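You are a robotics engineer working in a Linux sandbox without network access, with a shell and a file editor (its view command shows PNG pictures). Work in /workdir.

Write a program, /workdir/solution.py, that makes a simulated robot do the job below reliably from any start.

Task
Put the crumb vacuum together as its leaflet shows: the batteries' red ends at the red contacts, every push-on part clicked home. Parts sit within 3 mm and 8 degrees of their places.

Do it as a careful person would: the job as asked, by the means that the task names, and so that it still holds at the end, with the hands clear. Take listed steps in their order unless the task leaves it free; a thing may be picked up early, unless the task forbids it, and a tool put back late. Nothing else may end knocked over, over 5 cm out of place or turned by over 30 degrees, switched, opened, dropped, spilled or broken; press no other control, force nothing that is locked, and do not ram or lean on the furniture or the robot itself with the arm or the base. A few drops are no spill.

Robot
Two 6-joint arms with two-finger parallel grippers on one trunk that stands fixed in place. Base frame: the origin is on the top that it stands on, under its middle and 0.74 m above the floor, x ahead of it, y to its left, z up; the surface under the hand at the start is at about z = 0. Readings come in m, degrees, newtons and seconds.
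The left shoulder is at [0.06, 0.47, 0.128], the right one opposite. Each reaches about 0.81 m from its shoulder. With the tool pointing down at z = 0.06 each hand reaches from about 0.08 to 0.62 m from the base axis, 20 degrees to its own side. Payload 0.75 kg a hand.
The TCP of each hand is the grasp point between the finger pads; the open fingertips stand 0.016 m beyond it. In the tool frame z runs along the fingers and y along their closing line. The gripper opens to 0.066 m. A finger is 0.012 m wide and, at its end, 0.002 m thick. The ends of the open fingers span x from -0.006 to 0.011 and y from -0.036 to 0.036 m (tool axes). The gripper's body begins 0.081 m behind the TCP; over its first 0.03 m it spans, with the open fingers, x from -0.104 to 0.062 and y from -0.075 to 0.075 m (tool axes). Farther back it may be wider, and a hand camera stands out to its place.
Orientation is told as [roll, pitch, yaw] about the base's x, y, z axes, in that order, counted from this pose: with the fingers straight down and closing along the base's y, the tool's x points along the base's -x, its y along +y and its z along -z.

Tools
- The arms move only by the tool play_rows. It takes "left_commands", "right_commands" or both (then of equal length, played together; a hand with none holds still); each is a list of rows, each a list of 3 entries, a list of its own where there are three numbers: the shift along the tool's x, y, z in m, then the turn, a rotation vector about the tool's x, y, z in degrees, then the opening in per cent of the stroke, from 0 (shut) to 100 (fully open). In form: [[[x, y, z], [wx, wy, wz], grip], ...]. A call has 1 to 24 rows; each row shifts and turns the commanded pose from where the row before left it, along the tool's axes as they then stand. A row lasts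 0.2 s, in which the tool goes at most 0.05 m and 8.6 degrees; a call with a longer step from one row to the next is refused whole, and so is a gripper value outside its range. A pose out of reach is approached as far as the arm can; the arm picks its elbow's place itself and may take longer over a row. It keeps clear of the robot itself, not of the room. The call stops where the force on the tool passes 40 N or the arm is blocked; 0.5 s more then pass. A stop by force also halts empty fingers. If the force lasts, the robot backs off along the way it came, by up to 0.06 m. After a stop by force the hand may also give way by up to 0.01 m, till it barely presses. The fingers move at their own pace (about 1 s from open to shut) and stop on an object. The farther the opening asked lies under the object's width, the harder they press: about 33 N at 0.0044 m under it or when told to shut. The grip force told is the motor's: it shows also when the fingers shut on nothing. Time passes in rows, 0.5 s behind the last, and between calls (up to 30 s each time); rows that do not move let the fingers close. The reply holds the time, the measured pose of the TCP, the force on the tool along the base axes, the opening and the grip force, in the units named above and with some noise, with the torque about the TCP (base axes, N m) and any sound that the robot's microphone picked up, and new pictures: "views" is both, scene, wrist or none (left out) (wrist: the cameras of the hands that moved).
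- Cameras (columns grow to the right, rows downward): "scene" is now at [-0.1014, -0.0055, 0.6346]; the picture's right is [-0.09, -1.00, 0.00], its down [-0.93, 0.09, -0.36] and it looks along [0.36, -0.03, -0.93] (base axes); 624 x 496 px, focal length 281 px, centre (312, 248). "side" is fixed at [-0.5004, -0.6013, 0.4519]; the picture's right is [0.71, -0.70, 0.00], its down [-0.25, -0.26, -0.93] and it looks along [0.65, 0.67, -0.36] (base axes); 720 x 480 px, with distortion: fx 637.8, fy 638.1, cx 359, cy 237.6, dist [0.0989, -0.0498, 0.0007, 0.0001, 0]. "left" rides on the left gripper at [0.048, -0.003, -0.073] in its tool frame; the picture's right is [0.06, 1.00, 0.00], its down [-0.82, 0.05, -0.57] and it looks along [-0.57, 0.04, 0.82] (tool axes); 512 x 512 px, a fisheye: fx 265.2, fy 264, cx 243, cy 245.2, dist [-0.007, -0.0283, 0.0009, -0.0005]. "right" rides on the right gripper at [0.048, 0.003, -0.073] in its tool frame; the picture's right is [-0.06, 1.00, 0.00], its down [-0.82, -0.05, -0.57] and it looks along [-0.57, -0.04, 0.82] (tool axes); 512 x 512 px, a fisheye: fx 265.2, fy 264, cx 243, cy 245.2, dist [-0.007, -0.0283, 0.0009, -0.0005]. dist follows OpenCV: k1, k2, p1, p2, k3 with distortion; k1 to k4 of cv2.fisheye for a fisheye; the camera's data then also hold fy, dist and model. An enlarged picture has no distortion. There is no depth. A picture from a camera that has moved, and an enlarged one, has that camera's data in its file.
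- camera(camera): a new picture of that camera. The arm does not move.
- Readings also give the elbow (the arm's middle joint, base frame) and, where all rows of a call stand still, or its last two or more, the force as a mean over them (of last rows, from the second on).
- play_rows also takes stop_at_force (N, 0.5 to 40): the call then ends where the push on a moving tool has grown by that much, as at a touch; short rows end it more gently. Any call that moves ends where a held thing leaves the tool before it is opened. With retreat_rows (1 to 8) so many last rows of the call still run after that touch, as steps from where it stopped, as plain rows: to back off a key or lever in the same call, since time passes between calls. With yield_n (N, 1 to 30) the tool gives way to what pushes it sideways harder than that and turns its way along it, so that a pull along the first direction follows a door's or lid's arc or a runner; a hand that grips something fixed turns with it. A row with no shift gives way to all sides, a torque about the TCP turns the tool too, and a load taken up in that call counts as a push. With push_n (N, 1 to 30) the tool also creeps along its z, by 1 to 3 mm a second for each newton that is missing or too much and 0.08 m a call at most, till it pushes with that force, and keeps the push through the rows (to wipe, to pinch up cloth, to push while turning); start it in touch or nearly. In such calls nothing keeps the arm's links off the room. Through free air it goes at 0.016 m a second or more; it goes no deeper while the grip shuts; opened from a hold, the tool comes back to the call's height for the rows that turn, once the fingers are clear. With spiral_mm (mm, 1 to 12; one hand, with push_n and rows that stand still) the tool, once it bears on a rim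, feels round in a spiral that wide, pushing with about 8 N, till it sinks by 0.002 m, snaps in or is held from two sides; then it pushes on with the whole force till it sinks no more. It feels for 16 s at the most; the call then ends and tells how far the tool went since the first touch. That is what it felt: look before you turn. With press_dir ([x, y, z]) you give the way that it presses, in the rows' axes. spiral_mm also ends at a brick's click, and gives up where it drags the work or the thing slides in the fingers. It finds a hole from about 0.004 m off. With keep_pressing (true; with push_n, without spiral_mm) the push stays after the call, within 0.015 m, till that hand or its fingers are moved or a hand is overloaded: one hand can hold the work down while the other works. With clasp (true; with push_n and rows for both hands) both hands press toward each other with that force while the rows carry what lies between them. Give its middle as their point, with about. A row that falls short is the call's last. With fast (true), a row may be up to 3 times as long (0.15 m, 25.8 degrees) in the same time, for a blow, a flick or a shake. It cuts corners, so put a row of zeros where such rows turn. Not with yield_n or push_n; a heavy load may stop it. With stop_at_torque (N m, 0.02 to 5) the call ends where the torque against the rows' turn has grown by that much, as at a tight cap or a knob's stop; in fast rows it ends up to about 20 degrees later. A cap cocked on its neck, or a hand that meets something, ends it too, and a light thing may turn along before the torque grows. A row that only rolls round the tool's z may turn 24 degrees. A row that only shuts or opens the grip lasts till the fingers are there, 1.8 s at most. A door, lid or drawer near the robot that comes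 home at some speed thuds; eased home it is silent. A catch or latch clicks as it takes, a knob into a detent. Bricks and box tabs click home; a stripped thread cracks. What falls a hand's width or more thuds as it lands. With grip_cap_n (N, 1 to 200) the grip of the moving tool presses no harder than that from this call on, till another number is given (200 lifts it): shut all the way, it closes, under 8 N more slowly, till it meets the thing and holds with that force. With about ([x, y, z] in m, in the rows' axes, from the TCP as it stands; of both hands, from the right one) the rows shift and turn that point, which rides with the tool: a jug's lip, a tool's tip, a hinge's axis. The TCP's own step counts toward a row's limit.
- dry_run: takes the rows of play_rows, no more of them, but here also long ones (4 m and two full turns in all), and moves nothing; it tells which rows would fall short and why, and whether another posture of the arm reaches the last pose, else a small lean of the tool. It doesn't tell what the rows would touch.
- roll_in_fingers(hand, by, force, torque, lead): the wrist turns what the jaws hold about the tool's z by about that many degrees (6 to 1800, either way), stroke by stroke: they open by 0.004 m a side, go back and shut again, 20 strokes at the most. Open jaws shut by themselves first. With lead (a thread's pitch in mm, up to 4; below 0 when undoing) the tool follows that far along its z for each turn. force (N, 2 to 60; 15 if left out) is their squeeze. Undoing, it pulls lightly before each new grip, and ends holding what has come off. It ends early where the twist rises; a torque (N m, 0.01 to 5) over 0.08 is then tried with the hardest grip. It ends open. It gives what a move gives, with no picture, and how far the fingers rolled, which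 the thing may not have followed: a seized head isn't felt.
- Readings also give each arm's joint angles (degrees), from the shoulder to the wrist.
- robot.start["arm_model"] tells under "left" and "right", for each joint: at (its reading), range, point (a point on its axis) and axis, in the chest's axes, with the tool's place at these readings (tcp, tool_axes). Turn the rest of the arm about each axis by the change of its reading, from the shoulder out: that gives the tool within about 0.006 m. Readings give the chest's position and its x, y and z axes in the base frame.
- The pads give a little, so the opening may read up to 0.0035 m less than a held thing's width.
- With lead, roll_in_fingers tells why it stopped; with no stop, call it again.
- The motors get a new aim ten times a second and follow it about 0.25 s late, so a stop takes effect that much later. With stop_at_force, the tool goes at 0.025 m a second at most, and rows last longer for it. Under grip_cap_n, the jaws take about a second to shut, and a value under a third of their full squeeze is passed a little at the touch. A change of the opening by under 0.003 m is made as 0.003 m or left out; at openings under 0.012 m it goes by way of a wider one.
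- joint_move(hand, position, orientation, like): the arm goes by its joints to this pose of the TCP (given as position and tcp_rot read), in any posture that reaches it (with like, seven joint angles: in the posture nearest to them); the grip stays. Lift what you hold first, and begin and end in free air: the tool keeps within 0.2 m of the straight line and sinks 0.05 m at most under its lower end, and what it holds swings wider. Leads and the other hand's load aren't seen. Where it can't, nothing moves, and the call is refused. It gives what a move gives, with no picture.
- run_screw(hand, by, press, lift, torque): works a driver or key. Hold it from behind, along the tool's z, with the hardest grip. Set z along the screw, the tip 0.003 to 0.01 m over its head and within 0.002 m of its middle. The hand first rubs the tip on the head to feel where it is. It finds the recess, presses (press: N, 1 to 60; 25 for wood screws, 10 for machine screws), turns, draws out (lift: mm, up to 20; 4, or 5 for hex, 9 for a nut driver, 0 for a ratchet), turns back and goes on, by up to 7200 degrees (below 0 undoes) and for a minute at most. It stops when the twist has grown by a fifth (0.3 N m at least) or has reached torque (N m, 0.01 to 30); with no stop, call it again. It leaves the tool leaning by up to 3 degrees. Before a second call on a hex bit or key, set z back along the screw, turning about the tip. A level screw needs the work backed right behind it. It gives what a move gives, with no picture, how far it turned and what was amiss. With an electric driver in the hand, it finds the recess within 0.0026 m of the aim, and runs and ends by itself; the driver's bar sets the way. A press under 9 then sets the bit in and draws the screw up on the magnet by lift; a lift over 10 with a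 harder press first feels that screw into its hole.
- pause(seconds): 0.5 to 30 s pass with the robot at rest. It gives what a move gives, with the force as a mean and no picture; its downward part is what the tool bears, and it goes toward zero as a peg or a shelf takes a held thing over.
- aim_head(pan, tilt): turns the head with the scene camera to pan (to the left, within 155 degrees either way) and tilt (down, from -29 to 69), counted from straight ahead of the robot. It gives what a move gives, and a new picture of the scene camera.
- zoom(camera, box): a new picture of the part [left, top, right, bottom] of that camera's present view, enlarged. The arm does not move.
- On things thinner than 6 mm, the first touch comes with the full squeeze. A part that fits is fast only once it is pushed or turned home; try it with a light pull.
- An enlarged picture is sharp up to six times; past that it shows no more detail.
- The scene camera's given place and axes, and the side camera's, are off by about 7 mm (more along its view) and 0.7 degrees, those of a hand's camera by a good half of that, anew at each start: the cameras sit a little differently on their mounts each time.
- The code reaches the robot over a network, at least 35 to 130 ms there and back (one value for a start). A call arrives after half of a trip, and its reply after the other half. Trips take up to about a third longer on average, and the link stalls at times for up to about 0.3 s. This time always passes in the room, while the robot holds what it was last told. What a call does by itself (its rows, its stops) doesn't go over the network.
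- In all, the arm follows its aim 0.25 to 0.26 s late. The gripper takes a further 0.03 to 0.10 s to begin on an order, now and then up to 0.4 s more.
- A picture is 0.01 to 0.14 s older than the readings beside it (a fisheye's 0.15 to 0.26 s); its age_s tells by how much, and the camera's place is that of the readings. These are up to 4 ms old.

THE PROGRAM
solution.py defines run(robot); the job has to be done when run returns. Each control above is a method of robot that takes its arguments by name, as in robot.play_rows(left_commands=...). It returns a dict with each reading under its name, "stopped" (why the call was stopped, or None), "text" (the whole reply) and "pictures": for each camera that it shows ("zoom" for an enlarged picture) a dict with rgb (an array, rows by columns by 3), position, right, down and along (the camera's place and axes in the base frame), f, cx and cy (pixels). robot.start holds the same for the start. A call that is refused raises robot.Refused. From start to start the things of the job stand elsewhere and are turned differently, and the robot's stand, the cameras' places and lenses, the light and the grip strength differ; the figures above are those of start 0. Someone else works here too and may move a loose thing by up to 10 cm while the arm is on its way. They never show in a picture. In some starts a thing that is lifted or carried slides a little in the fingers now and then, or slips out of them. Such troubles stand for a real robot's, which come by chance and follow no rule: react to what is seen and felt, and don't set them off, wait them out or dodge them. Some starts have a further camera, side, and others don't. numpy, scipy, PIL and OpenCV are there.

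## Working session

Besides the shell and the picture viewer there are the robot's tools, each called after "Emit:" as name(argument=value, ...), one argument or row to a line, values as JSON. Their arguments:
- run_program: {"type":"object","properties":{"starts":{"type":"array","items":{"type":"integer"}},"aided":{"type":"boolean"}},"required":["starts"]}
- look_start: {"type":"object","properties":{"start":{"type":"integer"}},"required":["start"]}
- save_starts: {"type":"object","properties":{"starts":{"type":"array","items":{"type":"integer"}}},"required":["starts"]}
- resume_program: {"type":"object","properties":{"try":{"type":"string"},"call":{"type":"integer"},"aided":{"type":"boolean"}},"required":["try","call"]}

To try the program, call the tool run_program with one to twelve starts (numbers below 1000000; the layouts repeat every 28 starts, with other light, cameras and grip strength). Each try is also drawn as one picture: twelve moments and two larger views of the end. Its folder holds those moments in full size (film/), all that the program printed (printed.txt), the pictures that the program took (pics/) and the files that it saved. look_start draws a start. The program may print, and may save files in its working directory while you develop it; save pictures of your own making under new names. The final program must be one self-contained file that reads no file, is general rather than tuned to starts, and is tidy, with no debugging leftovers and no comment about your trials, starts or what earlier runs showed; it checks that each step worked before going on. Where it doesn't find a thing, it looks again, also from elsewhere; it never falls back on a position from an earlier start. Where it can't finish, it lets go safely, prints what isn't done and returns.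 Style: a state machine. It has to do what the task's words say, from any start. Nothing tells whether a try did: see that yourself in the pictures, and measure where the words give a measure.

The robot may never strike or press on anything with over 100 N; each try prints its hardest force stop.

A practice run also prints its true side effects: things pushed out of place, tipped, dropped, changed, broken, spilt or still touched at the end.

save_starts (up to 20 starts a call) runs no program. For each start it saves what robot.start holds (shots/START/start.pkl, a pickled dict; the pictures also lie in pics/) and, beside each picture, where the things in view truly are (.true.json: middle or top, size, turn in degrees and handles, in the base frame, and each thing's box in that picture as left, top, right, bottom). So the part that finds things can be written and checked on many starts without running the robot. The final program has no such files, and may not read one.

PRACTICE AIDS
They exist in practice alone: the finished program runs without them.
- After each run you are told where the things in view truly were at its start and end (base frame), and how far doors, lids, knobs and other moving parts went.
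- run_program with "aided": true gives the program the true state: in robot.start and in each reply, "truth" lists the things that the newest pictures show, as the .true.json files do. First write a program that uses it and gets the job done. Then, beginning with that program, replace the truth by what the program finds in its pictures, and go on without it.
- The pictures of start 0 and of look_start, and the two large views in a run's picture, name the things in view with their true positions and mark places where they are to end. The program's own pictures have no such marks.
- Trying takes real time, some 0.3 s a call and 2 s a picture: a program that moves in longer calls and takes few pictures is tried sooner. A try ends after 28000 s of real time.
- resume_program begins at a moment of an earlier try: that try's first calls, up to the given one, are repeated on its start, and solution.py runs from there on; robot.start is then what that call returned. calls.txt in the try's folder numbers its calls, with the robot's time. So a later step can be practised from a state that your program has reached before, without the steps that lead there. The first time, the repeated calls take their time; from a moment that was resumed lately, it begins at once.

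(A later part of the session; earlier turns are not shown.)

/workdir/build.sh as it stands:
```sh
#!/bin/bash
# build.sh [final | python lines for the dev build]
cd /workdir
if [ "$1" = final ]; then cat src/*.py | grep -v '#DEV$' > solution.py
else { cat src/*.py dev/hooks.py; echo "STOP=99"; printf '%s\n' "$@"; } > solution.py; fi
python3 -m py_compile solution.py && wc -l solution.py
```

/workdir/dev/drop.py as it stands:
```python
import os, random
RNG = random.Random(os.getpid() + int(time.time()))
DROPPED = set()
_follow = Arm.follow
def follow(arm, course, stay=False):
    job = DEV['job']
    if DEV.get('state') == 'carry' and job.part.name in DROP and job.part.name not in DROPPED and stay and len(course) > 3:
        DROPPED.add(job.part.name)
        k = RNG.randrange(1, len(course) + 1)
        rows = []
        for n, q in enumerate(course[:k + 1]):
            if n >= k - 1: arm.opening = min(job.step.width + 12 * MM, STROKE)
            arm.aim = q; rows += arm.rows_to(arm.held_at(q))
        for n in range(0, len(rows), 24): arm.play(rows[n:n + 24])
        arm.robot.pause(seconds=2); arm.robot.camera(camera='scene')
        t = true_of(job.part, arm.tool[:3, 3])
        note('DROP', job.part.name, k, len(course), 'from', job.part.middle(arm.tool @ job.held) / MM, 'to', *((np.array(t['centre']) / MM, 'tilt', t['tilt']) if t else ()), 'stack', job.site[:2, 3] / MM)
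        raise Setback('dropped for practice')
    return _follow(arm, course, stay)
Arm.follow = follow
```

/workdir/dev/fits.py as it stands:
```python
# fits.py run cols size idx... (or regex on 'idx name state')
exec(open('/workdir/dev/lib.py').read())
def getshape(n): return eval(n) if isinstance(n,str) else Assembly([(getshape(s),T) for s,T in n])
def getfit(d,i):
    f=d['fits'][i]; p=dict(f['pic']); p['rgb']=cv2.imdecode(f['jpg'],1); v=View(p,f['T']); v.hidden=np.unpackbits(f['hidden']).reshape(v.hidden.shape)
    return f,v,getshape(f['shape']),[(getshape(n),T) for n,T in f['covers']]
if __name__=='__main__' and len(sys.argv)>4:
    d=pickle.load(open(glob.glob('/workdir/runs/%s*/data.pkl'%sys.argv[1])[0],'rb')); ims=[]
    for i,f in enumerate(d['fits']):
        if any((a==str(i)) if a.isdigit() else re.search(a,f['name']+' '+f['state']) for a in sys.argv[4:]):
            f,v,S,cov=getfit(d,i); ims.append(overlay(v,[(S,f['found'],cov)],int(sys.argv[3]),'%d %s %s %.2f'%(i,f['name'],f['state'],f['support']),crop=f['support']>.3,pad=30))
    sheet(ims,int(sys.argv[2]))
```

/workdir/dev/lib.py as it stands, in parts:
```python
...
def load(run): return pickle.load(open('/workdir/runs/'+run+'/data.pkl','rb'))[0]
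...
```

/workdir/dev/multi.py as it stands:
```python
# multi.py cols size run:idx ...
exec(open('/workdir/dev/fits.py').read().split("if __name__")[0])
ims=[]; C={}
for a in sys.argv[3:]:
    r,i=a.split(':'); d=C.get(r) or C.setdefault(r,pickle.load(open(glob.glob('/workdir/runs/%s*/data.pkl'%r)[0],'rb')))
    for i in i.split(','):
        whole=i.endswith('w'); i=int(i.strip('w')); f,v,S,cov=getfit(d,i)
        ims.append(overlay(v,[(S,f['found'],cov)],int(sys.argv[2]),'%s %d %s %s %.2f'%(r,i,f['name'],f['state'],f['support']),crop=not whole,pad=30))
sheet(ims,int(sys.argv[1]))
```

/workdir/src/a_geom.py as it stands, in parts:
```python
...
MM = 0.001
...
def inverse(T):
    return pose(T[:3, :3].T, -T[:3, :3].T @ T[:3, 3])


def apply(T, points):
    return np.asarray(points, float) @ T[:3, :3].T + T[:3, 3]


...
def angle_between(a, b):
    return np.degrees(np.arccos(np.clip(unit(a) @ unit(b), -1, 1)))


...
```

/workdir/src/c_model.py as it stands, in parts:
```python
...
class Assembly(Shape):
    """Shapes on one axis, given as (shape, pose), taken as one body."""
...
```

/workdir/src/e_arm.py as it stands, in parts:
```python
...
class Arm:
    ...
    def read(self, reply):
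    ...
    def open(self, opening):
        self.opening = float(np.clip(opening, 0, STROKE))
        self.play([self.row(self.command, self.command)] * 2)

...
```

Emit:
run_program(
  starts=[28,33,35,38],
  aided=true,
)

```text
start 28: the program ran to its end; ended at 569 s after 401 calls; force stops 0; side effects: none; picture: runs/038_start28/film.png
truly, at the start (base frame, m): dust pot middle [0.231, 0.002, 0.021], turned 79.0 degrees; mesh filter middle [0.197, 0.175, 0.01], turned 61.0 degrees; fan wheel middle [0.082, 0.256, 0.013], turned 76.0 degrees; small motor middle [0.016, -0.262, 0.012], turned 48.0 degrees; red-tipped battery middle [0.102, -0.158, 0.011], turned -87.0 degrees; red-tipped battery middle [0.105, -0.208, 0.011], turned -87.0 degrees; inlet valve middle [0.045, 0.151, 0.009], turned 132.0 degrees; fan housing middle [0.215, 0.32, 0.02], turned -87.0 degrees; battery deck middle [0.237, -0.179, 0.019], turned -87.0 degrees; top shell middle [0.243, -0.303, 0.029], turned -87.0 degrees; push button middle [0.075, -0.334, 0.014], turned -117.0 degrees; crumb vacuum leaflet middle [0.464, 0.071, 0.133], turned -95.0 degrees; green parts tray middle [0.18, -0.244, 0.011], turned -87.0 degrees; green parts tray middle [0.158, 0.255, 0.007], turned -87.0 degrees; yellow cloth middle [0.318, -0.552, 0.019], its own corners [[0.415, -0.626, 0.001], [0.371, -0.531, 0.001], [0.205, -0.461, 0.001], [0.344, -0.548, 0.047]], 27% lying open; white parts tray middle [0.338, 0.12, -0.221], turned -90.0 degrees
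truly, at the end (base frame, m): dust pot middle [0.232, 0.003, 0.021], turned 79.0 degrees; mesh filter middle [0.197, 0.173, 0.01], turned 61.0 degrees; fan wheel middle [0.081, 0.254, 0.013], turned 76.0 degrees; small motor middle [0.016, -0.262, 0.012], turned 48.0 degrees; red-tipped battery middle [0.102, -0.158, 0.011], turned -87.0 degrees; red-tipped battery middle [0.105, -0.208, 0.011], turned -87.0 degrees; inlet valve middle [0.234, 0.002, 0.023], turned -115.0 degrees; fan housing middle [0.214, 0.318, 0.02], turned -87.0 degrees; battery deck middle [0.237, -0.179, 0.019], turned -87.0 degrees; top shell middle [0.243, -0.303, 0.029], turned -87.0 degrees; push button middle [0.075, -0.334, 0.014], turned -117.0 degrees; yellow cloth middle [0.318, -0.552, 0.019], its own corners [[0.415, -0.626, 0.001], [0.371, -0.531, 0.001], [0.205, -0.461, 0.001], [0.344, -0.548, 0.047]], 27% lying open; green duster middle [0.298, 0.554, 0.013], its own corners [[0.252, 0.494, 0.006], [0.265, 0.502, 0.013], [0.239, 0.519, 0.007], [0.295, 0.487, 0.013]], 29% lying open; green parts tray middle [0.157, 0.254, 0.007], turned -87.0 degrees; green parts tray middle [0.18, -0.244, 0.011], turned -87.0 degrees; crumb vacuum leaflet middle [0.464, 0.071, 0.133], turned -95.0 degrees
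Setback in "carry": dropped for practice
The inlet valve is not in its seat and is taken up again.
The inlet valve is not in its seat and is taken up again.
The inlet valve is not in its seat and is taken up again.
Not done: inlet valve, mesh filter, fan housing, fan wheel, battery deck, motor, first battery, second battery, top shell, push button

start 33: the program ran to its end; ended at 490 s after 331 calls; force stops 0; side effects: none; picture: runs/038_start33/film.png
truly, at the start (base frame, m): dust pot middle [0.185, -0.001, 0.021], turned -172.0 degrees; mesh filter middle [0.177, 0.174, 0.01], turned -94.0 degrees; fan wheel middle [0.077, 0.273, 0.013], turned -35.0 degrees; small motor middle [0.164, -0.265, 0.016], turned 130.0 degrees; red-tipped battery middle [0.108, -0.163, 0.011], turned -85.0 degrees; red-tipped battery middle [0.112, -0.213, 0.011], turned -85.0 degrees; inlet valve middle [0.1, 0.179, 0.009], turned 65.0 degrees; fan housing middle [0.185, 0.298, 0.02], turned -94.0 degrees; battery deck middle [0.244, -0.178, 0.019], turned -85.0 degrees; top shell middle [0.255, -0.301, 0.029], turned -85.0 degrees; push button middle [0.155, -0.363, 0.014], turned -13.0 degrees; crumb vacuum leaflet middle [0.477, 0.019, 0.133], turned -87.0 degrees; green parts tray middle [0.19, -0.245, 0.011], turned -85.0 degrees; green parts tray middle [0.121, 0.24, 0.007], turned -94.0 degrees; yellow cloth middle [0.318, -0.552, 0.019], its own corners [[0.415, -0.626, 0.001], [0.371, -0.531, 0.001], [0.205, -0.461, 0.001], [0.344, -0.548, 0.047]], 27% lying open
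truly, at the end (base frame, m): dust pot middle [0.185, -0.001, 0.021], turned -172.0 degrees; mesh filter middle [0.177, 0.174, 0.01], turned -94.0 degrees; fan wheel middle [0.077, 0.273, 0.013], turned -35.0 degrees; small motor middle [0.164, -0.265, 0.016], turned 130.0 degrees; red-tipped battery middle [0.108, -0.163, 0.011], turned -85.0 degrees; red-tipped battery middle [0.112, -0.213, 0.011], turned -85.0 degrees; inlet valve middle [0.185, -0.003, 0.023], turned 49.0 degrees; fan housing middle [0.185, 0.298, 0.02], turned -94.0 degrees; battery deck middle [0.244, -0.178, 0.019], turned -85.0 degrees; top shell middle [0.255, -0.301, 0.029], turned -85.0 degrees; push button middle [0.155, -0.363, 0.014], turned -13.0 degrees; yellow cloth middle [0.318, -0.552, 0.019], its own corners [[0.415, -0.626, 0.001], [0.371, -0.531, 0.001], [0.205, -0.461, 0.001], [0.344, -0.548, 0.047]], 27% lying open; green duster middle [0.298, 0.554, 0.013], its own corners [[0.252, 0.494, 0.006], [0.265, 0.502, 0.013], [0.239, 0.519, 0.007], [0.295, 0.487, 0.013]], 29% lying open; green parts tray middle [0.19, -0.245, 0.011], turned -85.0 degrees; green parts tray middle [0.121, 0.24, 0.007], turned -94.0 degrees
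Setback in "carry": dropped for practice
The inlet valve is not in its seat and is taken up again.
Setback in "insert": something is in the way of the left hand
Setback in "check": the inlet valve is not where it was expected
Not done: inlet valve, mesh filter, fan housing, fan wheel, battery deck, motor, first battery, second battery, top shell, push button

start 35: the program ran to its end; ended at 415 s after 305 calls; force stops 0; side effects: none; picture: runs/038_start35/film.png
truly, at the start (base frame, m): dust pot middle [0.174, 0.014, 0.021], turned 162.0 degrees; mesh filter middle [0.191, 0.158, 0.01], turned -142.0 degrees; fan wheel middle [0.096, 0.281, 0.013], turned -136.0 degrees; small motor middle [0.016, -0.252, 0.012], turned -172.0 degrees; red-tipped battery middle [0.099, -0.142, 0.011], turned -87.0 degrees; red-tipped battery middle [0.101, -0.192, 0.011], turned -87.0 degrees; inlet valve middle [0.079, 0.154, 0.009], turned -162.0 degrees; fan housing middle [0.21, 0.296, 0.02], turned -92.0 degrees; battery deck middle [0.234, -0.164, 0.019], turned -87.0 degrees; top shell middle [0.239, -0.288, 0.029], turned -87.0 degrees; push button middle [0.153, -0.24, 0.014], turned 49.0 degrees; crumb vacuum leaflet middle [0.493, 0.034, 0.133], turned -73.0 degrees; green parts tray middle [0.176, -0.229, 0.011], turned -87.0 degrees; green parts tray middle [0.148, 0.236, 0.007], turned -92.0 degrees; blue parts tray middle [0.338, -0.14, -0.22], turned -90.0 degrees; white parts tray middle [0.338, 0.12, -0.221], turned -90.0 degrees
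truly, at the end (base frame, m): dust pot middle [0.174, 0.014, 0.021], turned 162.0 degrees; mesh filter middle [0.191, 0.158, 0.01], turned -142.0 degrees; fan wheel middle [0.096, 0.281, 0.013], turned -136.0 degrees; small motor middle [0.016, -0.252, 0.012], turned -172.0 degrees; red-tipped battery middle [0.099, -0.142, 0.011], turned -87.0 degrees; red-tipped battery middle [0.101, -0.192, 0.011], turned -87.0 degrees; inlet valve middle [0.172, 0.015, 0.023], turned -127.0 degrees; fan housing middle [0.21, 0.296, 0.02], turned -92.0 degrees; battery deck middle [0.234, -0.164, 0.019], turned -87.0 degrees; top shell middle [0.239, -0.288, 0.029], turned -87.0 degrees; push button middle [0.153, -0.24, 0.014], turned 49.0 degrees; yellow cloth middle [0.318, -0.552, 0.019], its own corners [[0.415, -0.626, 0.001], [0.371, -0.531, 0.001], [0.205, -0.461, 0.001], [0.344, -0.548, 0.047]], 27% lying open; green duster middle [0.298, 0.554, 0.013], its own corners [[0.252, 0.494, 0.006], [0.265, 0.502, 0.013], [0.239, 0.519, 0.007], [0.295, 0.487, 0.013]], 29% lying open; green parts tray middle [0.176, -0.229, 0.011], turned -87.0 degrees; green parts tray middle [0.148, 0.236, 0.007], turned -92.0 degrees
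Setback in "carry": dropped for practice
Setback in "check": the inlet valve is not where it was expected
Setback in "check": the inlet valve is not where it was expected
Setback in "check": the inlet valve is not where it was expected
Setback in "insert": the inlet valve does not go in as it is held
Not done: inlet valve, mesh filter, fan housing, fan wheel, battery deck, motor, first battery, second battery, top shell, push button

start 38: the program ran to its end; ended at 509 s after 250 calls; force stops 0; side effects: none; picture: runs/038_start38/film.png
truly, at the start (base frame, m): dust pot middle [0.189, 0.008, 0.021], turned 64.0 degrees; mesh filter middle [0.215, 0.172, 0.01], turned -93.0 degrees; fan wheel middle [0.092, 0.301, 0.013], turned -93.0 degrees; small motor middle [0.214, -0.377, 0.012], turned 2.0 degrees; red-tipped battery middle [0.094, -0.136, 0.011], turned -90.0 degrees; red-tipped battery middle [0.094, -0.186, 0.011], turned -90.0 degrees; inlet valve middle [0.112, 0.16, 0.009], turned -82.0 degrees; fan housing middle [0.207, 0.306, 0.02], turned -3.0 degrees; battery deck middle [0.228, -0.163, 0.019], turned -90.0 degrees; top shell middle [0.228, -0.287, 0.029], turned -90.0 degrees; push button middle [0.058, -0.329, 0.014], turned 136.0 degrees; crumb vacuum leaflet middle [0.455, 0.069, 0.133], turned -85.0 degrees; green parts tray middle [0.168, -0.225, 0.011], turned -90.0 degrees; green parts tray middle [0.159, 0.238, 0.007], turned -93.0 degrees; yellow cloth middle [0.319, -0.551, 0.019], its own corners [[0.415, -0.625, 0.001], [0.371, -0.531, 0.001], [0.205, -0.461, 0.001], [0.344, -0.548, 0.047]], 27% lying open; fuse cap middle [0.243, 0.05, -0.217], turned -90.0 degrees
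truly, at the end (base frame, m): dust pot middle [0.189, 0.008, 0.021], turned 64.0 degrees; mesh filter middle [0.215, 0.172, 0.01], turned -93.0 degrees; fan wheel middle [0.092, 0.301, 0.013], turned -93.0 degrees; small motor middle [0.214, -0.377, 0.012], turned 2.0 degrees; red-tipped battery middle [0.094, -0.136, 0.011], turned -90.0 degrees; red-tipped battery middle [0.094, -0.186, 0.011], turned -90.0 degrees; inlet valve middle [0.166, 0.049, 0.047], turned -84.0 degrees; fan housing middle [0.207, 0.306, 0.02], turned -3.0 degrees; battery deck middle [0.228, -0.163, 0.019], turned -90.0 degrees; top shell middle [0.228, -0.287, 0.029], turned -90.0 degrees; push button middle [0.058, -0.329, 0.014], turned 136.0 degrees; green duster middle [0.298, 0.554, 0.013], its own corners [[0.252, 0.494, 0.006], [0.265, 0.502, 0.013], [0.239, 0.519, 0.007], [0.295, 0.487, 0.013]], 29% lying open; yellow cloth middle [0.319, -0.551, 0.019], its own corners [[0.415, -0.625, 0.001], [0.371, -0.531, 0.001], [0.205, -0.461, 0.001], [0.344, -0.548, 0.047]], 27% lying open; green parts tray middle [0.159, 0.238, 0.007], turned -93.0 degrees; green parts tray middle [0.168, -0.225, 0.011], turned -90.0 degrees; crumb vacuum leaflet middle [0.455, 0.069, 0.133], turned -85.0 degrees
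Setback in "carry": dropped for practice
Setback in "check": the inlet valve is not where it was expected
Setback in "check": the inlet valve is not where it was expected
Setback in "check": the inlet valve is not where it was expected
Setback in "locate": the inlet valve is not where it was expected
Setback in "locate": the inlet valve is not where it was expected
Setback in "locate": the inlet valve is not where it was expected
Not done: inlet valve, mesh filter, fan housing, fan wheel, battery deck, motor, first battery, second battery, top shell, push button
```

```bash
cd /workdir; for s in 28 33; do echo "### $s"; sed -n '/DROP/,$p' runs/038_start$s/log.txt | grep -v -E "  (find|head|placed)|^tray|glide" | cut -c1-210 | head -48; done
```

```text
### 28
DROP inlet valve 5 17 from [130.46  89.92  38.77] to [98. 77.  5.] tilt 180 stack [232.6    6.88]
!! SETBACK carry dropped for practice @ follow:1900 < go:796 < travel:1299 < carry:1619
== [9] recover inlet valve t=109 call=68 cpu=42
== [10] survey inlet valve t=120 call=73 cpu=42
== [11] plan inlet valve t=128 call=80 cpu=67
== [12] inspect inlet valve t=128 call=80 cpu=67
  fit#10 dust pot sup 0.57 n 828 at [232.1   6.8  20.7] d [6.4 1.1 0. ] tilt 0.3 true [231.   2.  21.] 0
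== [13] plan inlet valve t=160 call=84 cpu=69
== [14] locate inlet valve t=160 call=84 cpu=69
  fit#11 inlet valve sup 0.60 n 222 at [99.2 80.6  7. ] d [-1.7  1.4  2. ] tilt 0.5 true [98. 77.  5.] 180
== [15] pick inlet valve t=165 call=88 cpu=70
  fit#12 inlet valve sup 0.64 n 438 at [99.4 79.7  7.1] d [ 0.2 -0.9  0.2] tilt 0.7 true [98. 77.  5.] 180
  at grip [0.36 0.3  0.41] [-0.1  0.9  2.5]
  width 24.8
  fit#13 inlet valve sup 0.64 n 347 at [100.7  81.7  28.3] d [1.3 1.  0.9] tilt 3.6 true [99. 79. 25.] 180
== [16] carry inlet valve t=185 call=104 cpu=76
  fit#14 inlet valve sup 0.62 n 342 at [232.9  11.3  44.2] d [0.8 0.2 1.5] tilt 4.1 true [231.   6.  42.] 176
  fit#15 dust pot sup 0.66 n 691 at [232.4   7.1  20.5] d [ 0.2  0.3 -0.2] tilt 0.1 true [231.   2.  21.] 0
== [17] insert inlet valve t=193 call=109 cpu=83
    push F0:7.6(-0.1,-1.5|7N) F0:7.5(-0.1,-1.5|7N) F3:7.4(-0.2,-1.4|6N) F6:7.2(-0.3,-1.0|8N) F9:3.7(-1.1,1.7|8N) F6:0.7(-1.2,2.5|8N) F3:-0.8(-1.4,2.0|8N) F3:-1.3(-1.4,1.8|8N) F6:-3.0(-0.9,1.5|9N)
  left -3.042 False
== [18] check inlet valve t=222 call=132 cpu=83
  fit#16 dust pot sup 0.61 n 847 at [232.9   6.8  20.4] d [ 0.4 -0.3 -0.1] tilt 0.2 true [231.   2.  21.] 0
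  fit#17 inlet valve sup 0.60 n 405 at [235.4   6.7  24. ] d [ 7.2 -0.3  7.6] tilt 0.6 true [233.   2.  23.] 180
  sits [ 2.46 -0.13  7.58] 0.16
== [19] pick inlet valve t=225 call=137 cpu=86
  fit#18 inlet valve sup 0.60 n 439 at [234.9   7.1  24.3] d [-0.5  0.5  0.3] tilt 0.5 true [233.   2.  23.] 180
  at grip [0.23 0.08 0.57] [ 0.4 -0.4  2.4]
  width 28.8
  fit#19 inlet valve sup 0.63 n 334 at [237.5   6.   46.4] d [1.  0.9 0.4] tilt 0.2 true [235.   1.  45.] 180
== [20] carry inlet valve t=246 call=154 cpu=91
  fit#20 inlet valve sup 0.65 n 330 at [233.4   9.4  40.6] d [1.  0.1 0. ] tilt 0.2 true [232.   5.  39.] 179
  fit#21 dust pot sup 0.69 n 719 at [232.6   7.   20.6] d [-0.3  0.2  0.2] tilt 0.1 true [231.   2.  21.] 0
== [21] insert inlet valve t=253 call=159 cpu=95
    push F0:7.6(-0.3,0.2|7N) F0:7.5(-0.2,0.1|7N) F3:5.9(0.0,-0.4|7N) F3:5.9(-0.1,-0.4|8N) F6:4.9(-0.2,-0.4|9N) F6:3.8(-0.2,-0.1|8N) F6:2.8(-0.2,-0.1|8N) F6:2.7(-0.2,-0.2|10N) F9:1.4(0.0,-0.2|9N) F9:0.1(0.0,-0.1
  left -2.911 False
== [22] check inlet valve t=280 call=184 cpu=96
  fit#22 dust pot sup 0.61 n 851 at [232.9   6.9  20.5] d [ 0.2 -0.1 -0.1] tilt 0.2 true [231.   2.  21.] 0
  fit#23 inlet valve sup 0.42 n 330 at [234.4   6.8  17.5] d [-3.5 -2.6  1. ] tilt 8.8 true [232.   3.  23.] 180
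  sits [ 1.52 -0.14  1.01] 8.81
== [23] pick inlet valve t=283 call=189 cpu=100
  fit#24 inlet valve sup 0.43 n 356 at [234.    6.9  18. ] d [-0.4  0.1  0.5] tilt 10.3 true [232.   3.  23.] 180
  at grip [ 0.4   0.48 -1.56] [-0.5 -0.5  3.3]
  width 28.8
  fit#25 inlet valve sup 0.66 n 308 at [236.9   7.6  44. ] d [1.1 0.8 6.5] tilt 0.2 true [235.   3.  43.] 179
== [24] put_down inlet valve t=306 call=206 cpu=110
    push F0:0.4(-0.8,0.4|3N) F0:-0.9(-0.7,0.3|4N) F0:-1.3(-0.7,0.2|7N) F3:-1.4(-0.8,0.2|9N)
== [25] plan inlet valve t=340 call=231 cpu=114
### 33
DROP inlet valve 6 12 from [166.87  47.41  61.54] to [110.  77.   5.] tilt 180 stack [189.63  -2.74]
!! SETBACK carry dropped for practice @ follow:1900 < go:796 < travel:1299 < carry:1619
== [9] recover inlet valve t=108 call=68 cpu=42
== [10] survey inlet valve t=119 call=73 cpu=42
== [11] plan inlet valve t=124 call=79 cpu=68
== [12] inspect inlet valve t=124 call=79 cpu=68
  fit#10 dust pot sup 0.64 n 858 at [189.5  -2.7  21.6] d [-6.9 -0.8  0. ] tilt 0.2 true [185.  -1.  21.] 0
== [13] plan inlet valve t=157 call=83 cpu=70
== [14] locate inlet valve t=157 call=83 cpu=70
  fit#11 inlet valve sup 0.61 n 226 at [116.6  76.3   6.5] d [3.8 1.2 1.5] tilt 0.3 true [110.  77.   5.] 180
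== [15] pick inlet valve t=162 call=87 cpu=71
  fit#12 inlet valve sup 0.62 n 450 at [116.6  76.3   6.8] d [-0.   0.1  0.4] tilt 0.3 true [110.  77.   5.] 180
  at grip [ 0.26 -0.22 -0.49] [-1.1 -1.   3.5]
  width 25.2
  fit#13 inlet valve sup 0.64 n 348 at [115.3  76.1  29.6] d [-0.5  0.8  1. ] tilt 4.0 true [109.  77.  27.] 180
== [16] carry inlet valve t=182 call=104 cpu=77
  fit#14 inlet valve sup 0.63 n 327 at [186.9  -3.1  43. ] d [-0.  -0.8 -0.7] tilt 3.2 true [182.  -1.  41.] 176
  fit#15 dust pot sup 0.76 n 726 at [189.5  -2.8  21.6] d [-0. -0.  0.] tilt 0.2 true [185.  -1.  21.] 0
== [17] insert inlet valve t=190 call=109 cpu=82
    push F0:8.1(0.4,0.1|6N) F3:7.4(0.4,-0.4|8N) F3:7.3(0.5,-0.7|8N) F6:6.2(0.6,-1.4|9N) F6:5.5(1.0,-2.1|8N) F6:5.1(1.1,-2.3|8N) F9:2.9(1.3,-2.6|9N) F9:0.6(1.3,-2.9|10N) F9:-0.2(1.4,-3.1|11N) F9:-1.0(1.5,-3.3|10
  left -2.934 False
== [18] check inlet valve t=216 call=132 cpu=82
  fit#16 dust pot sup 0.68 n 879 at [190.   -2.6  21.4] d [ 0.5  0.2 -0.2] tilt 0.2 true [185.  -1.  21.] 0
  fit#17 inlet valve sup 0.59 n 420 at [190.2  -5.   24.8] d [2.6 1.9 7.4] tilt 0.3 true [185.  -3.  23.] 180
  sits [ 0.29 -2.39  7.44] 0.184
== [19] pick inlet valve t=218 call=137 cpu=86
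  fit#18 inlet valve sup 0.59 n 452 at [190.1  -4.9  25. ] d [-0.1  0.1  0.2] tilt 0.1 true [185.  -3.  23.] 180
  at grip [-0.22  0.25 -1.83] [-0.2  0.3  1.9]
  width 28.8
  fit#19 inlet valve sup 0.66 n 326 at [190.   -4.3  45.3] d [-0.2  0.2  0.5] tilt 0.5 true [185.  -3.  43.] 180
== [20] carry inlet valve t=240 call=155 cpu=90
  fit#20 inlet valve sup 0.67 n 320 at [188.4  -1.8  41.6] d [-0.2 -0.6 -0.5] tilt 0.5 true [183.   0.  39.] 179
  fit#21 dust pot sup 0.74 n 742 at [190.   -2.9  21.4] d [-0.  -0.2  0. ] tilt 0.2 true [185.  -1.  21.] 0
== [21] insert inlet valve t=246 call=160 cpu=94
    push F0:8.1(0.1,-1.1|5N) F3:8.1(0.2,-1.3|9N) F6:6.5(0.4,-1.9|8N) F6:6.3(0.4,-2.2|8N) F9:5.4(0.5,-2.5|11N) F9:4.6(0.7,-2.7|10N) F9:4.3(0.8,-2.8|10N)
  left 4.348 False
== [22] carry inlet valve t=265 call=177 cpu=94
  fit#22 inlet valve sup 0.63 n 301 at [188.2  -0.5  48.3] d [-1.   0.6  4.5] tilt 4.5 true [184.   1.  45.] 179
  fit#23 dust pot sup 0.76 n 746 at [189.9  -2.6  21.5] d [-0.1  0.4  0.1] tilt 0.2 true [185.  -1.  21.] 0
== [23] insert inlet valve t=268 call=182 cpu=98
    push F0:7.9(0.4,-0.7|8N) F3:7.3(0.4,-0.9|8N) F6:6.1(0.4,-0.8|10N) F6:5.4(0.3,-0.8|10N) F6:4.9(0.4,-0.9|9N) F9:3.7(0.8,-0.5|13N) F9:3.7(0.8,-0.5|14N)
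  left 3.671 False
== [24] carry inlet valve t=290 call=202 cpu=98
  fit#24 inlet valve sup 0.62 n 251 at [189.5  -3.5  44.3] d [ 0.4 -1.6  2.7] tilt 7.8 true [184.  -1.  45.] 174
  fit#25 dust pot sup 0.77 n 784 at [190.   -2.6  21.5] d [0.1 0.  0. ] tilt 0.2 true [185.  -1.  21.] 0
== [25] insert inlet valve t=293 call=207 cpu=108
    push F0:8.2(-0.1,0.3|5N) F3:8.0(-0.1,0.4|8N) F6:7.7(-0.3,0.1|9N) F9:7.7(-0.2,0.2|11N)
  left 7.735 False
```

```bash
cd /workdir && for s in 35 38; do echo "### $s"; sed -n '/DROP/,$p' runs/038_start$s/log.txt | grep -v -E "  (find|head|placed)|^tray|glide" | cut -c1-170 | head -32; done
```

```text
### 35
DROP inlet valve 7 10 from [170.94  29.58  58.57] to [123.  85.   5.] tilt 180 stack [182.35  16.15]
!! SETBACK carry dropped for practice @ follow:1900 < go:796 < travel:1299 < carry:1619
== [9] recover inlet valve t=105 call=68 cpu=42
== [10] check inlet valve t=116 call=73 cpu=42
  fit#10 dust pot sup 0.80 n 1524 at [182.6  15.9  21.3] d [ 0.3 -0.2  0.6] tilt 0.3 true [174.  14.  21.] 0
  fit#11 inlet valve sup 0.12 n 458 at [167.1  28.8  60.6] d [-4.6  0.6 43.3] tilt 0.8 true [123.  85.   5.] 180
  fit#12 inlet valve sup 0.14 n 422 at [189.5  20.4  31.9] d [17.8 -7.7 12.5] tilt 17.4 true [123.  85.   5.] 180
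!! SETBACK check the inlet valve is not where it was expected @ measure:1351 < measure_part:1359 < check:1664
== [11] recover inlet valve t=119 call=78 cpu=46
== [12] check inlet valve t=127 call=81 cpu=46
  fit#13 dust pot sup 0.64 n 748 at [181.9  15.5  20.8] d [-0.5 -0.4 -0.5] tilt 0.0 true [174.  14.  21.] 0
  fit#14 inlet valve sup 0.16 n 291 at [187.6  21.5  22.5] d [16.6 -6.3  5.7] tilt 1.3 true [123.  85.   5.] 180
  fit#15 inlet valve sup 0.20 n 245 at [185.2  43.2  25.9] d [14.2 15.4  7.1] tilt 16.9 true [123.  85.   5.] 180
!! SETBACK check the inlet valve is not where it was expected @ measure:1351 < measure_part:1359 < check:1664
== [13] recover inlet valve t=131 call=86 cpu=52
== [14] check inlet valve t=139 call=89 cpu=52
  fit#16 dust pot sup 0.67 n 801 at [183.4  16.3  21.1] d [1.5 0.8 0.2] tilt 0.2 true [174.  14.  21.] 0
  fit#17 inlet valve sup 0.21 n 240 at [165.5  36.6  23.3] d [-7.1  8.   6.2] tilt 0.9 true [123.  85.   5.] 180
  fit#18 inlet valve sup 0.21 n 222 at [165.2  36.8  29.2] d [-7.4  8.2 10.1] tilt 8.5 true [123.  85.   5.] 180
!! SETBACK check the inlet valve is not where it was expected @ measure:1351 < measure_part:1359 < check:1664
== [15] recover inlet valve t=144 call=94 cpu=57
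== [16] survey inlet valve t=153 call=97 cpu=57
== [17] plan inlet valve t=161 call=104 cpu=83
== [18] inspect inlet valve t=161 call=104 cpu=83
  fit#19 dust pot sup 0.62 n 862 at [181.8  15.2  20.9] d [-1.7  3.7 -0.2] tilt 0.2 true [174.  14.  21.] 0
== [19] plan inlet valve t=192 call=108 cpu=85
== [20] locate inlet valve t=192 call=108 cpu=85
  fit#20 inlet valve sup 0.62 n 231 at [130.1  85.7   6.1] d [ 1.5 -2.4  1.1] tilt 0.5 true [123.  85.   5.] 180
== [21] pick inlet valve t=197 call=112 cpu=86
  fit#21 inlet valve sup 0.64 n 455 at [131.3  85.7   6.6] d [1.2 0.1 0.5] tilt 0.5 true [123.  85.   5.] 180
  at grip [ 0.39 -1.34  0.55] [-1.   3.   2.8]
  width 25.3
### 38
DROP inlet valve 8 11 from [188.95  24.5   62.59] to [166.  49.  47.] tilt 0 stack [197.86  10.3 ]
!! SETBACK carry dropped for practice @ follow:1900 < go:796 < travel:1299 < carry:1619
== [9] recover inlet valve t=119 call=68 cpu=68
== [10] check inlet valve t=130 call=73 cpu=68
  fit#10 dust pot sup 0.65 n 1501 at [198.3  10.   21.5] d [ 0.3 -0.2  0.3] tilt 0.2 true [189.   8.  21.] 0
  fit#11 inlet valve sup 0.18 n 401 at [198.3  23.4  61.5] d [ 6.7  0.8 44. ] tilt 0.5 true [166.  49.  47.] 0
  fit#12 inlet valve sup 0.15 n 305 at [208.3  14.7  24.4] d [16.8 -7.9  4.9] tilt 17.0 true [166.  49.  47.] 0
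!! SETBACK check the inlet valve is not where it was expected @ measure:1351 < measure_part:1359 < check:1664
== [11] recover inlet valve t=133 call=78 cpu=74
== [12] check inlet valve t=144 call=81 cpu=74
  fit#13 dust pot sup 0.47 n 793 at [198.   10.2  21.2] d [-0.2  0.2 -0.4] tilt 0.2 true [189.   8.  21.] 0
  fit#14 inlet valve sup 0.19 n 286 at [205.3  30.3  21.2] d [14.3  7.5  4. ] tilt 1.5 true [166.  49.  47.] 0
  fit#15 inlet valve sup 0.24 n 290 at [208.6  35.5  25.9] d [17.5 12.8  6.7] tilt 16.6 true [166.  49.  47.] 0
!! SETBACK check the inlet valve is not where it was expected @ measure:1351 < measure_part:1359 < check:1664
== [13] recover inlet valve t=148 call=86 cpu=83
== [14] check inlet valve t=161 call=89 cpu=83
  fit#16 dust pot sup 0.51 n 817 at [198.2   9.9  21.2] d [ 0.1 -0.3 -0. ] tilt 0.1 true [189.   8.  21.] 0
  fit#17 inlet valve sup 0.19 n 202 at [169.9  13.7  19. ] d [-21.4  -8.7   1.8] tilt 0.3 true [166.  49.  47.] 0
  fit#18 inlet valve sup 0.31 n 223 at [168.9  44.7  29.7] d [-22.4  22.3  10.5] tilt 20.4 true [166.  49.  47.] 0
!! SETBACK check the inlet valve is not where it was expected @ measure:1351 < measure_part:1359 < check:1664
== [15] recover inlet valve t=166 call=94 cpu=90
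== [16] survey inlet valve t=177 call=97 cpu=90
== [17] plan inlet valve t=185 call=104 cpu=135
== [18] look_around inlet valve t=185 call=104 cpu=135
== [19] plan inlet valve t=253 call=134 cpu=138
== [20] inspect inlet valve t=253 call=134 cpu=138
  fit#19 dust pot sup 0.49 n 873 at [198.1  10.   21.5] d [-2.   0.8  0.3] tilt 0.3 true [189.   8.  21.] 0
== [21] plan inlet valve t=259 call=138 cpu=143
== [22] locate inlet valve t=259 call=138 cpu=143
  fit#20 inlet valve sup 0.26 n 237 at [171.2  43.1   0.5] d [  9.8 -24.1  -4.5] tilt 1.9 true [166.  49.  47.] 0
  fit#21 inlet valve sup 0.26 n 209 at [170.6  48.4   6.1] d [  9.1 -18.7  -0.9] tilt 8.7 true [166.  49.  47.] 0
!! SETBACK locate the inlet valve is not where it was expected @ measure:1351 < measure_part:1359 < locate:1578
```

```bash
cd /workdir && cat > dev/slides.py <<'EOF'
exec(open('/workdir/dev/lib.py').read())
def getshape(n): return eval(n) if isinstance(n,str) else Assembly([(getshape(s),T) for s,T in n])
for run in sys.argv[1:]:
  for path in sorted(glob.glob('/workdir/runs/%s*/data.pkl'%run)):
    F=pickle.load(open(path,'rb'))['fits']; out=[]; n=0
    for k,(a,b) in enumerate(zip(F,F[1:])):
        if a['state']=='pick' and b['state']=='carry' and a['name']==b['name'] and b['truth'] and a['truth']:
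            S=getshape(b['shape'] or 'VALVE'); n+=1
            ha,hb=inverse(a['tool'])@a['found'],inverse(b['tool'])@b['found']
            d=(apply(hb,S.middle)-apply(ha,S.middle))/MM; ang=angle_between(ha[:3,2],hb[:3,2])
            if np.linalg.norm(d)>2 or ang>4: out.append('%s#%d %s %.0f°'%(a['name'].split()[-1],k,d.round(1),ang))
    print(path.split('/')[-2],n,' | '.join(out))
EOF
python3 dev/slides.py 032 033 035 036 037; python3 dev/multi.py 4 330 037_start62:92,93,94,98 038_start28:11,12,13,17
```

```text
032_start0 0 
032_start11 0 
032_start13 0 
032_start3 10 
033_start0 11 
033_start11 12 
033_start13 10 deck#40 [ 0.  -0.   2.2] 0°
033_start16 3 valve#8 [ 0.1 -0.1  3.6] 1°
033_start26 4 
033_start9 10 
035_start16 10 motor#52 [2.6 0.2 1.9] 1°
035_start18 6 
035_start22 5 
035_start26 15 
036_start18 10 
036_start22 10 
036_start26 10 
036_start4 10 shell#73 [-0.3 -0.1  4.3] 1°
037_start36 10 
037_start47 11 
037_start52 10 deck#48 [-0.  -0.   4.3] 0° | motor#64 [ 2.  -0.3  2.4] 2°
037_start59 10 
037_start62 10 housing#26 [-0.  -0.   3.2] 0° | motor#60 [-0.4 -0.1  2.2] 0° | shell#85 [-0.4 -0.   5.6] 1°
037_start79 10 
```

View /workdir/v/a.png

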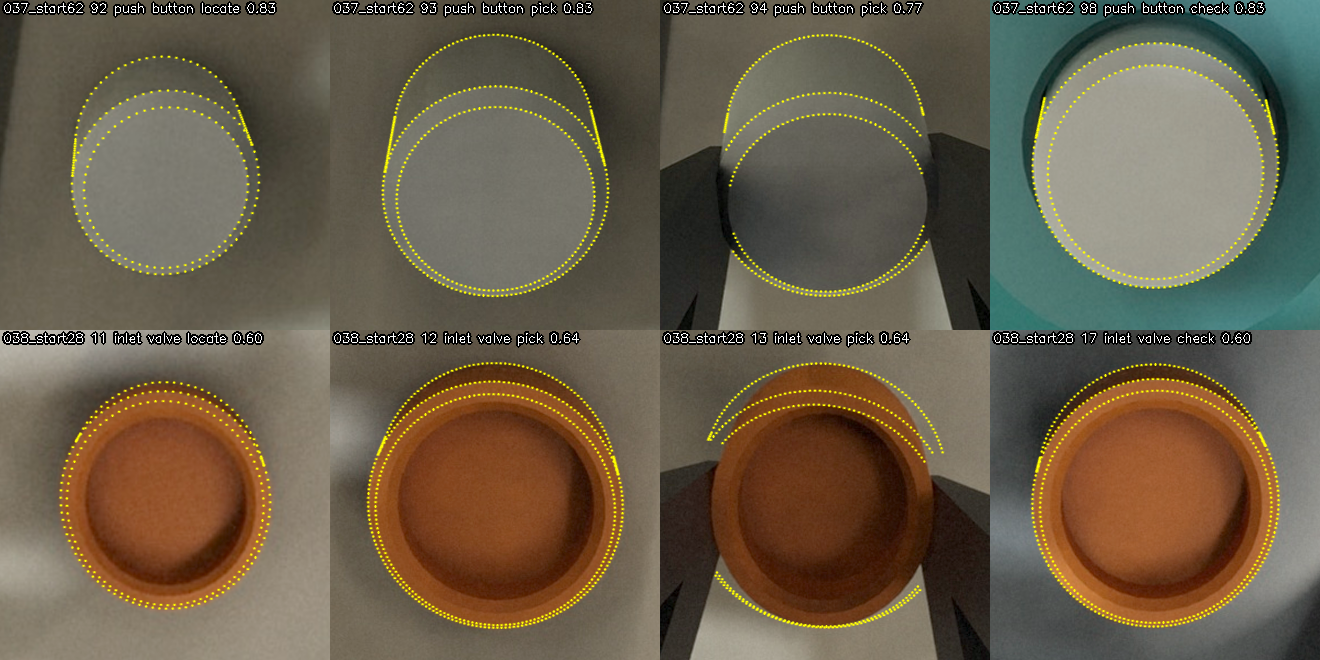

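```bash
cd /workdir && ./build.sh "$(cat dev/drop.py)" "DROP=['mesh filter','fan housing','fan wheel','battery deck','motor','first battery','second battery','top shell','push button']" "DROP=DROP[RNG.choice([0,0,3,4]):]" "MOST_STATES=36"
```

```text
1905 solution.py
```

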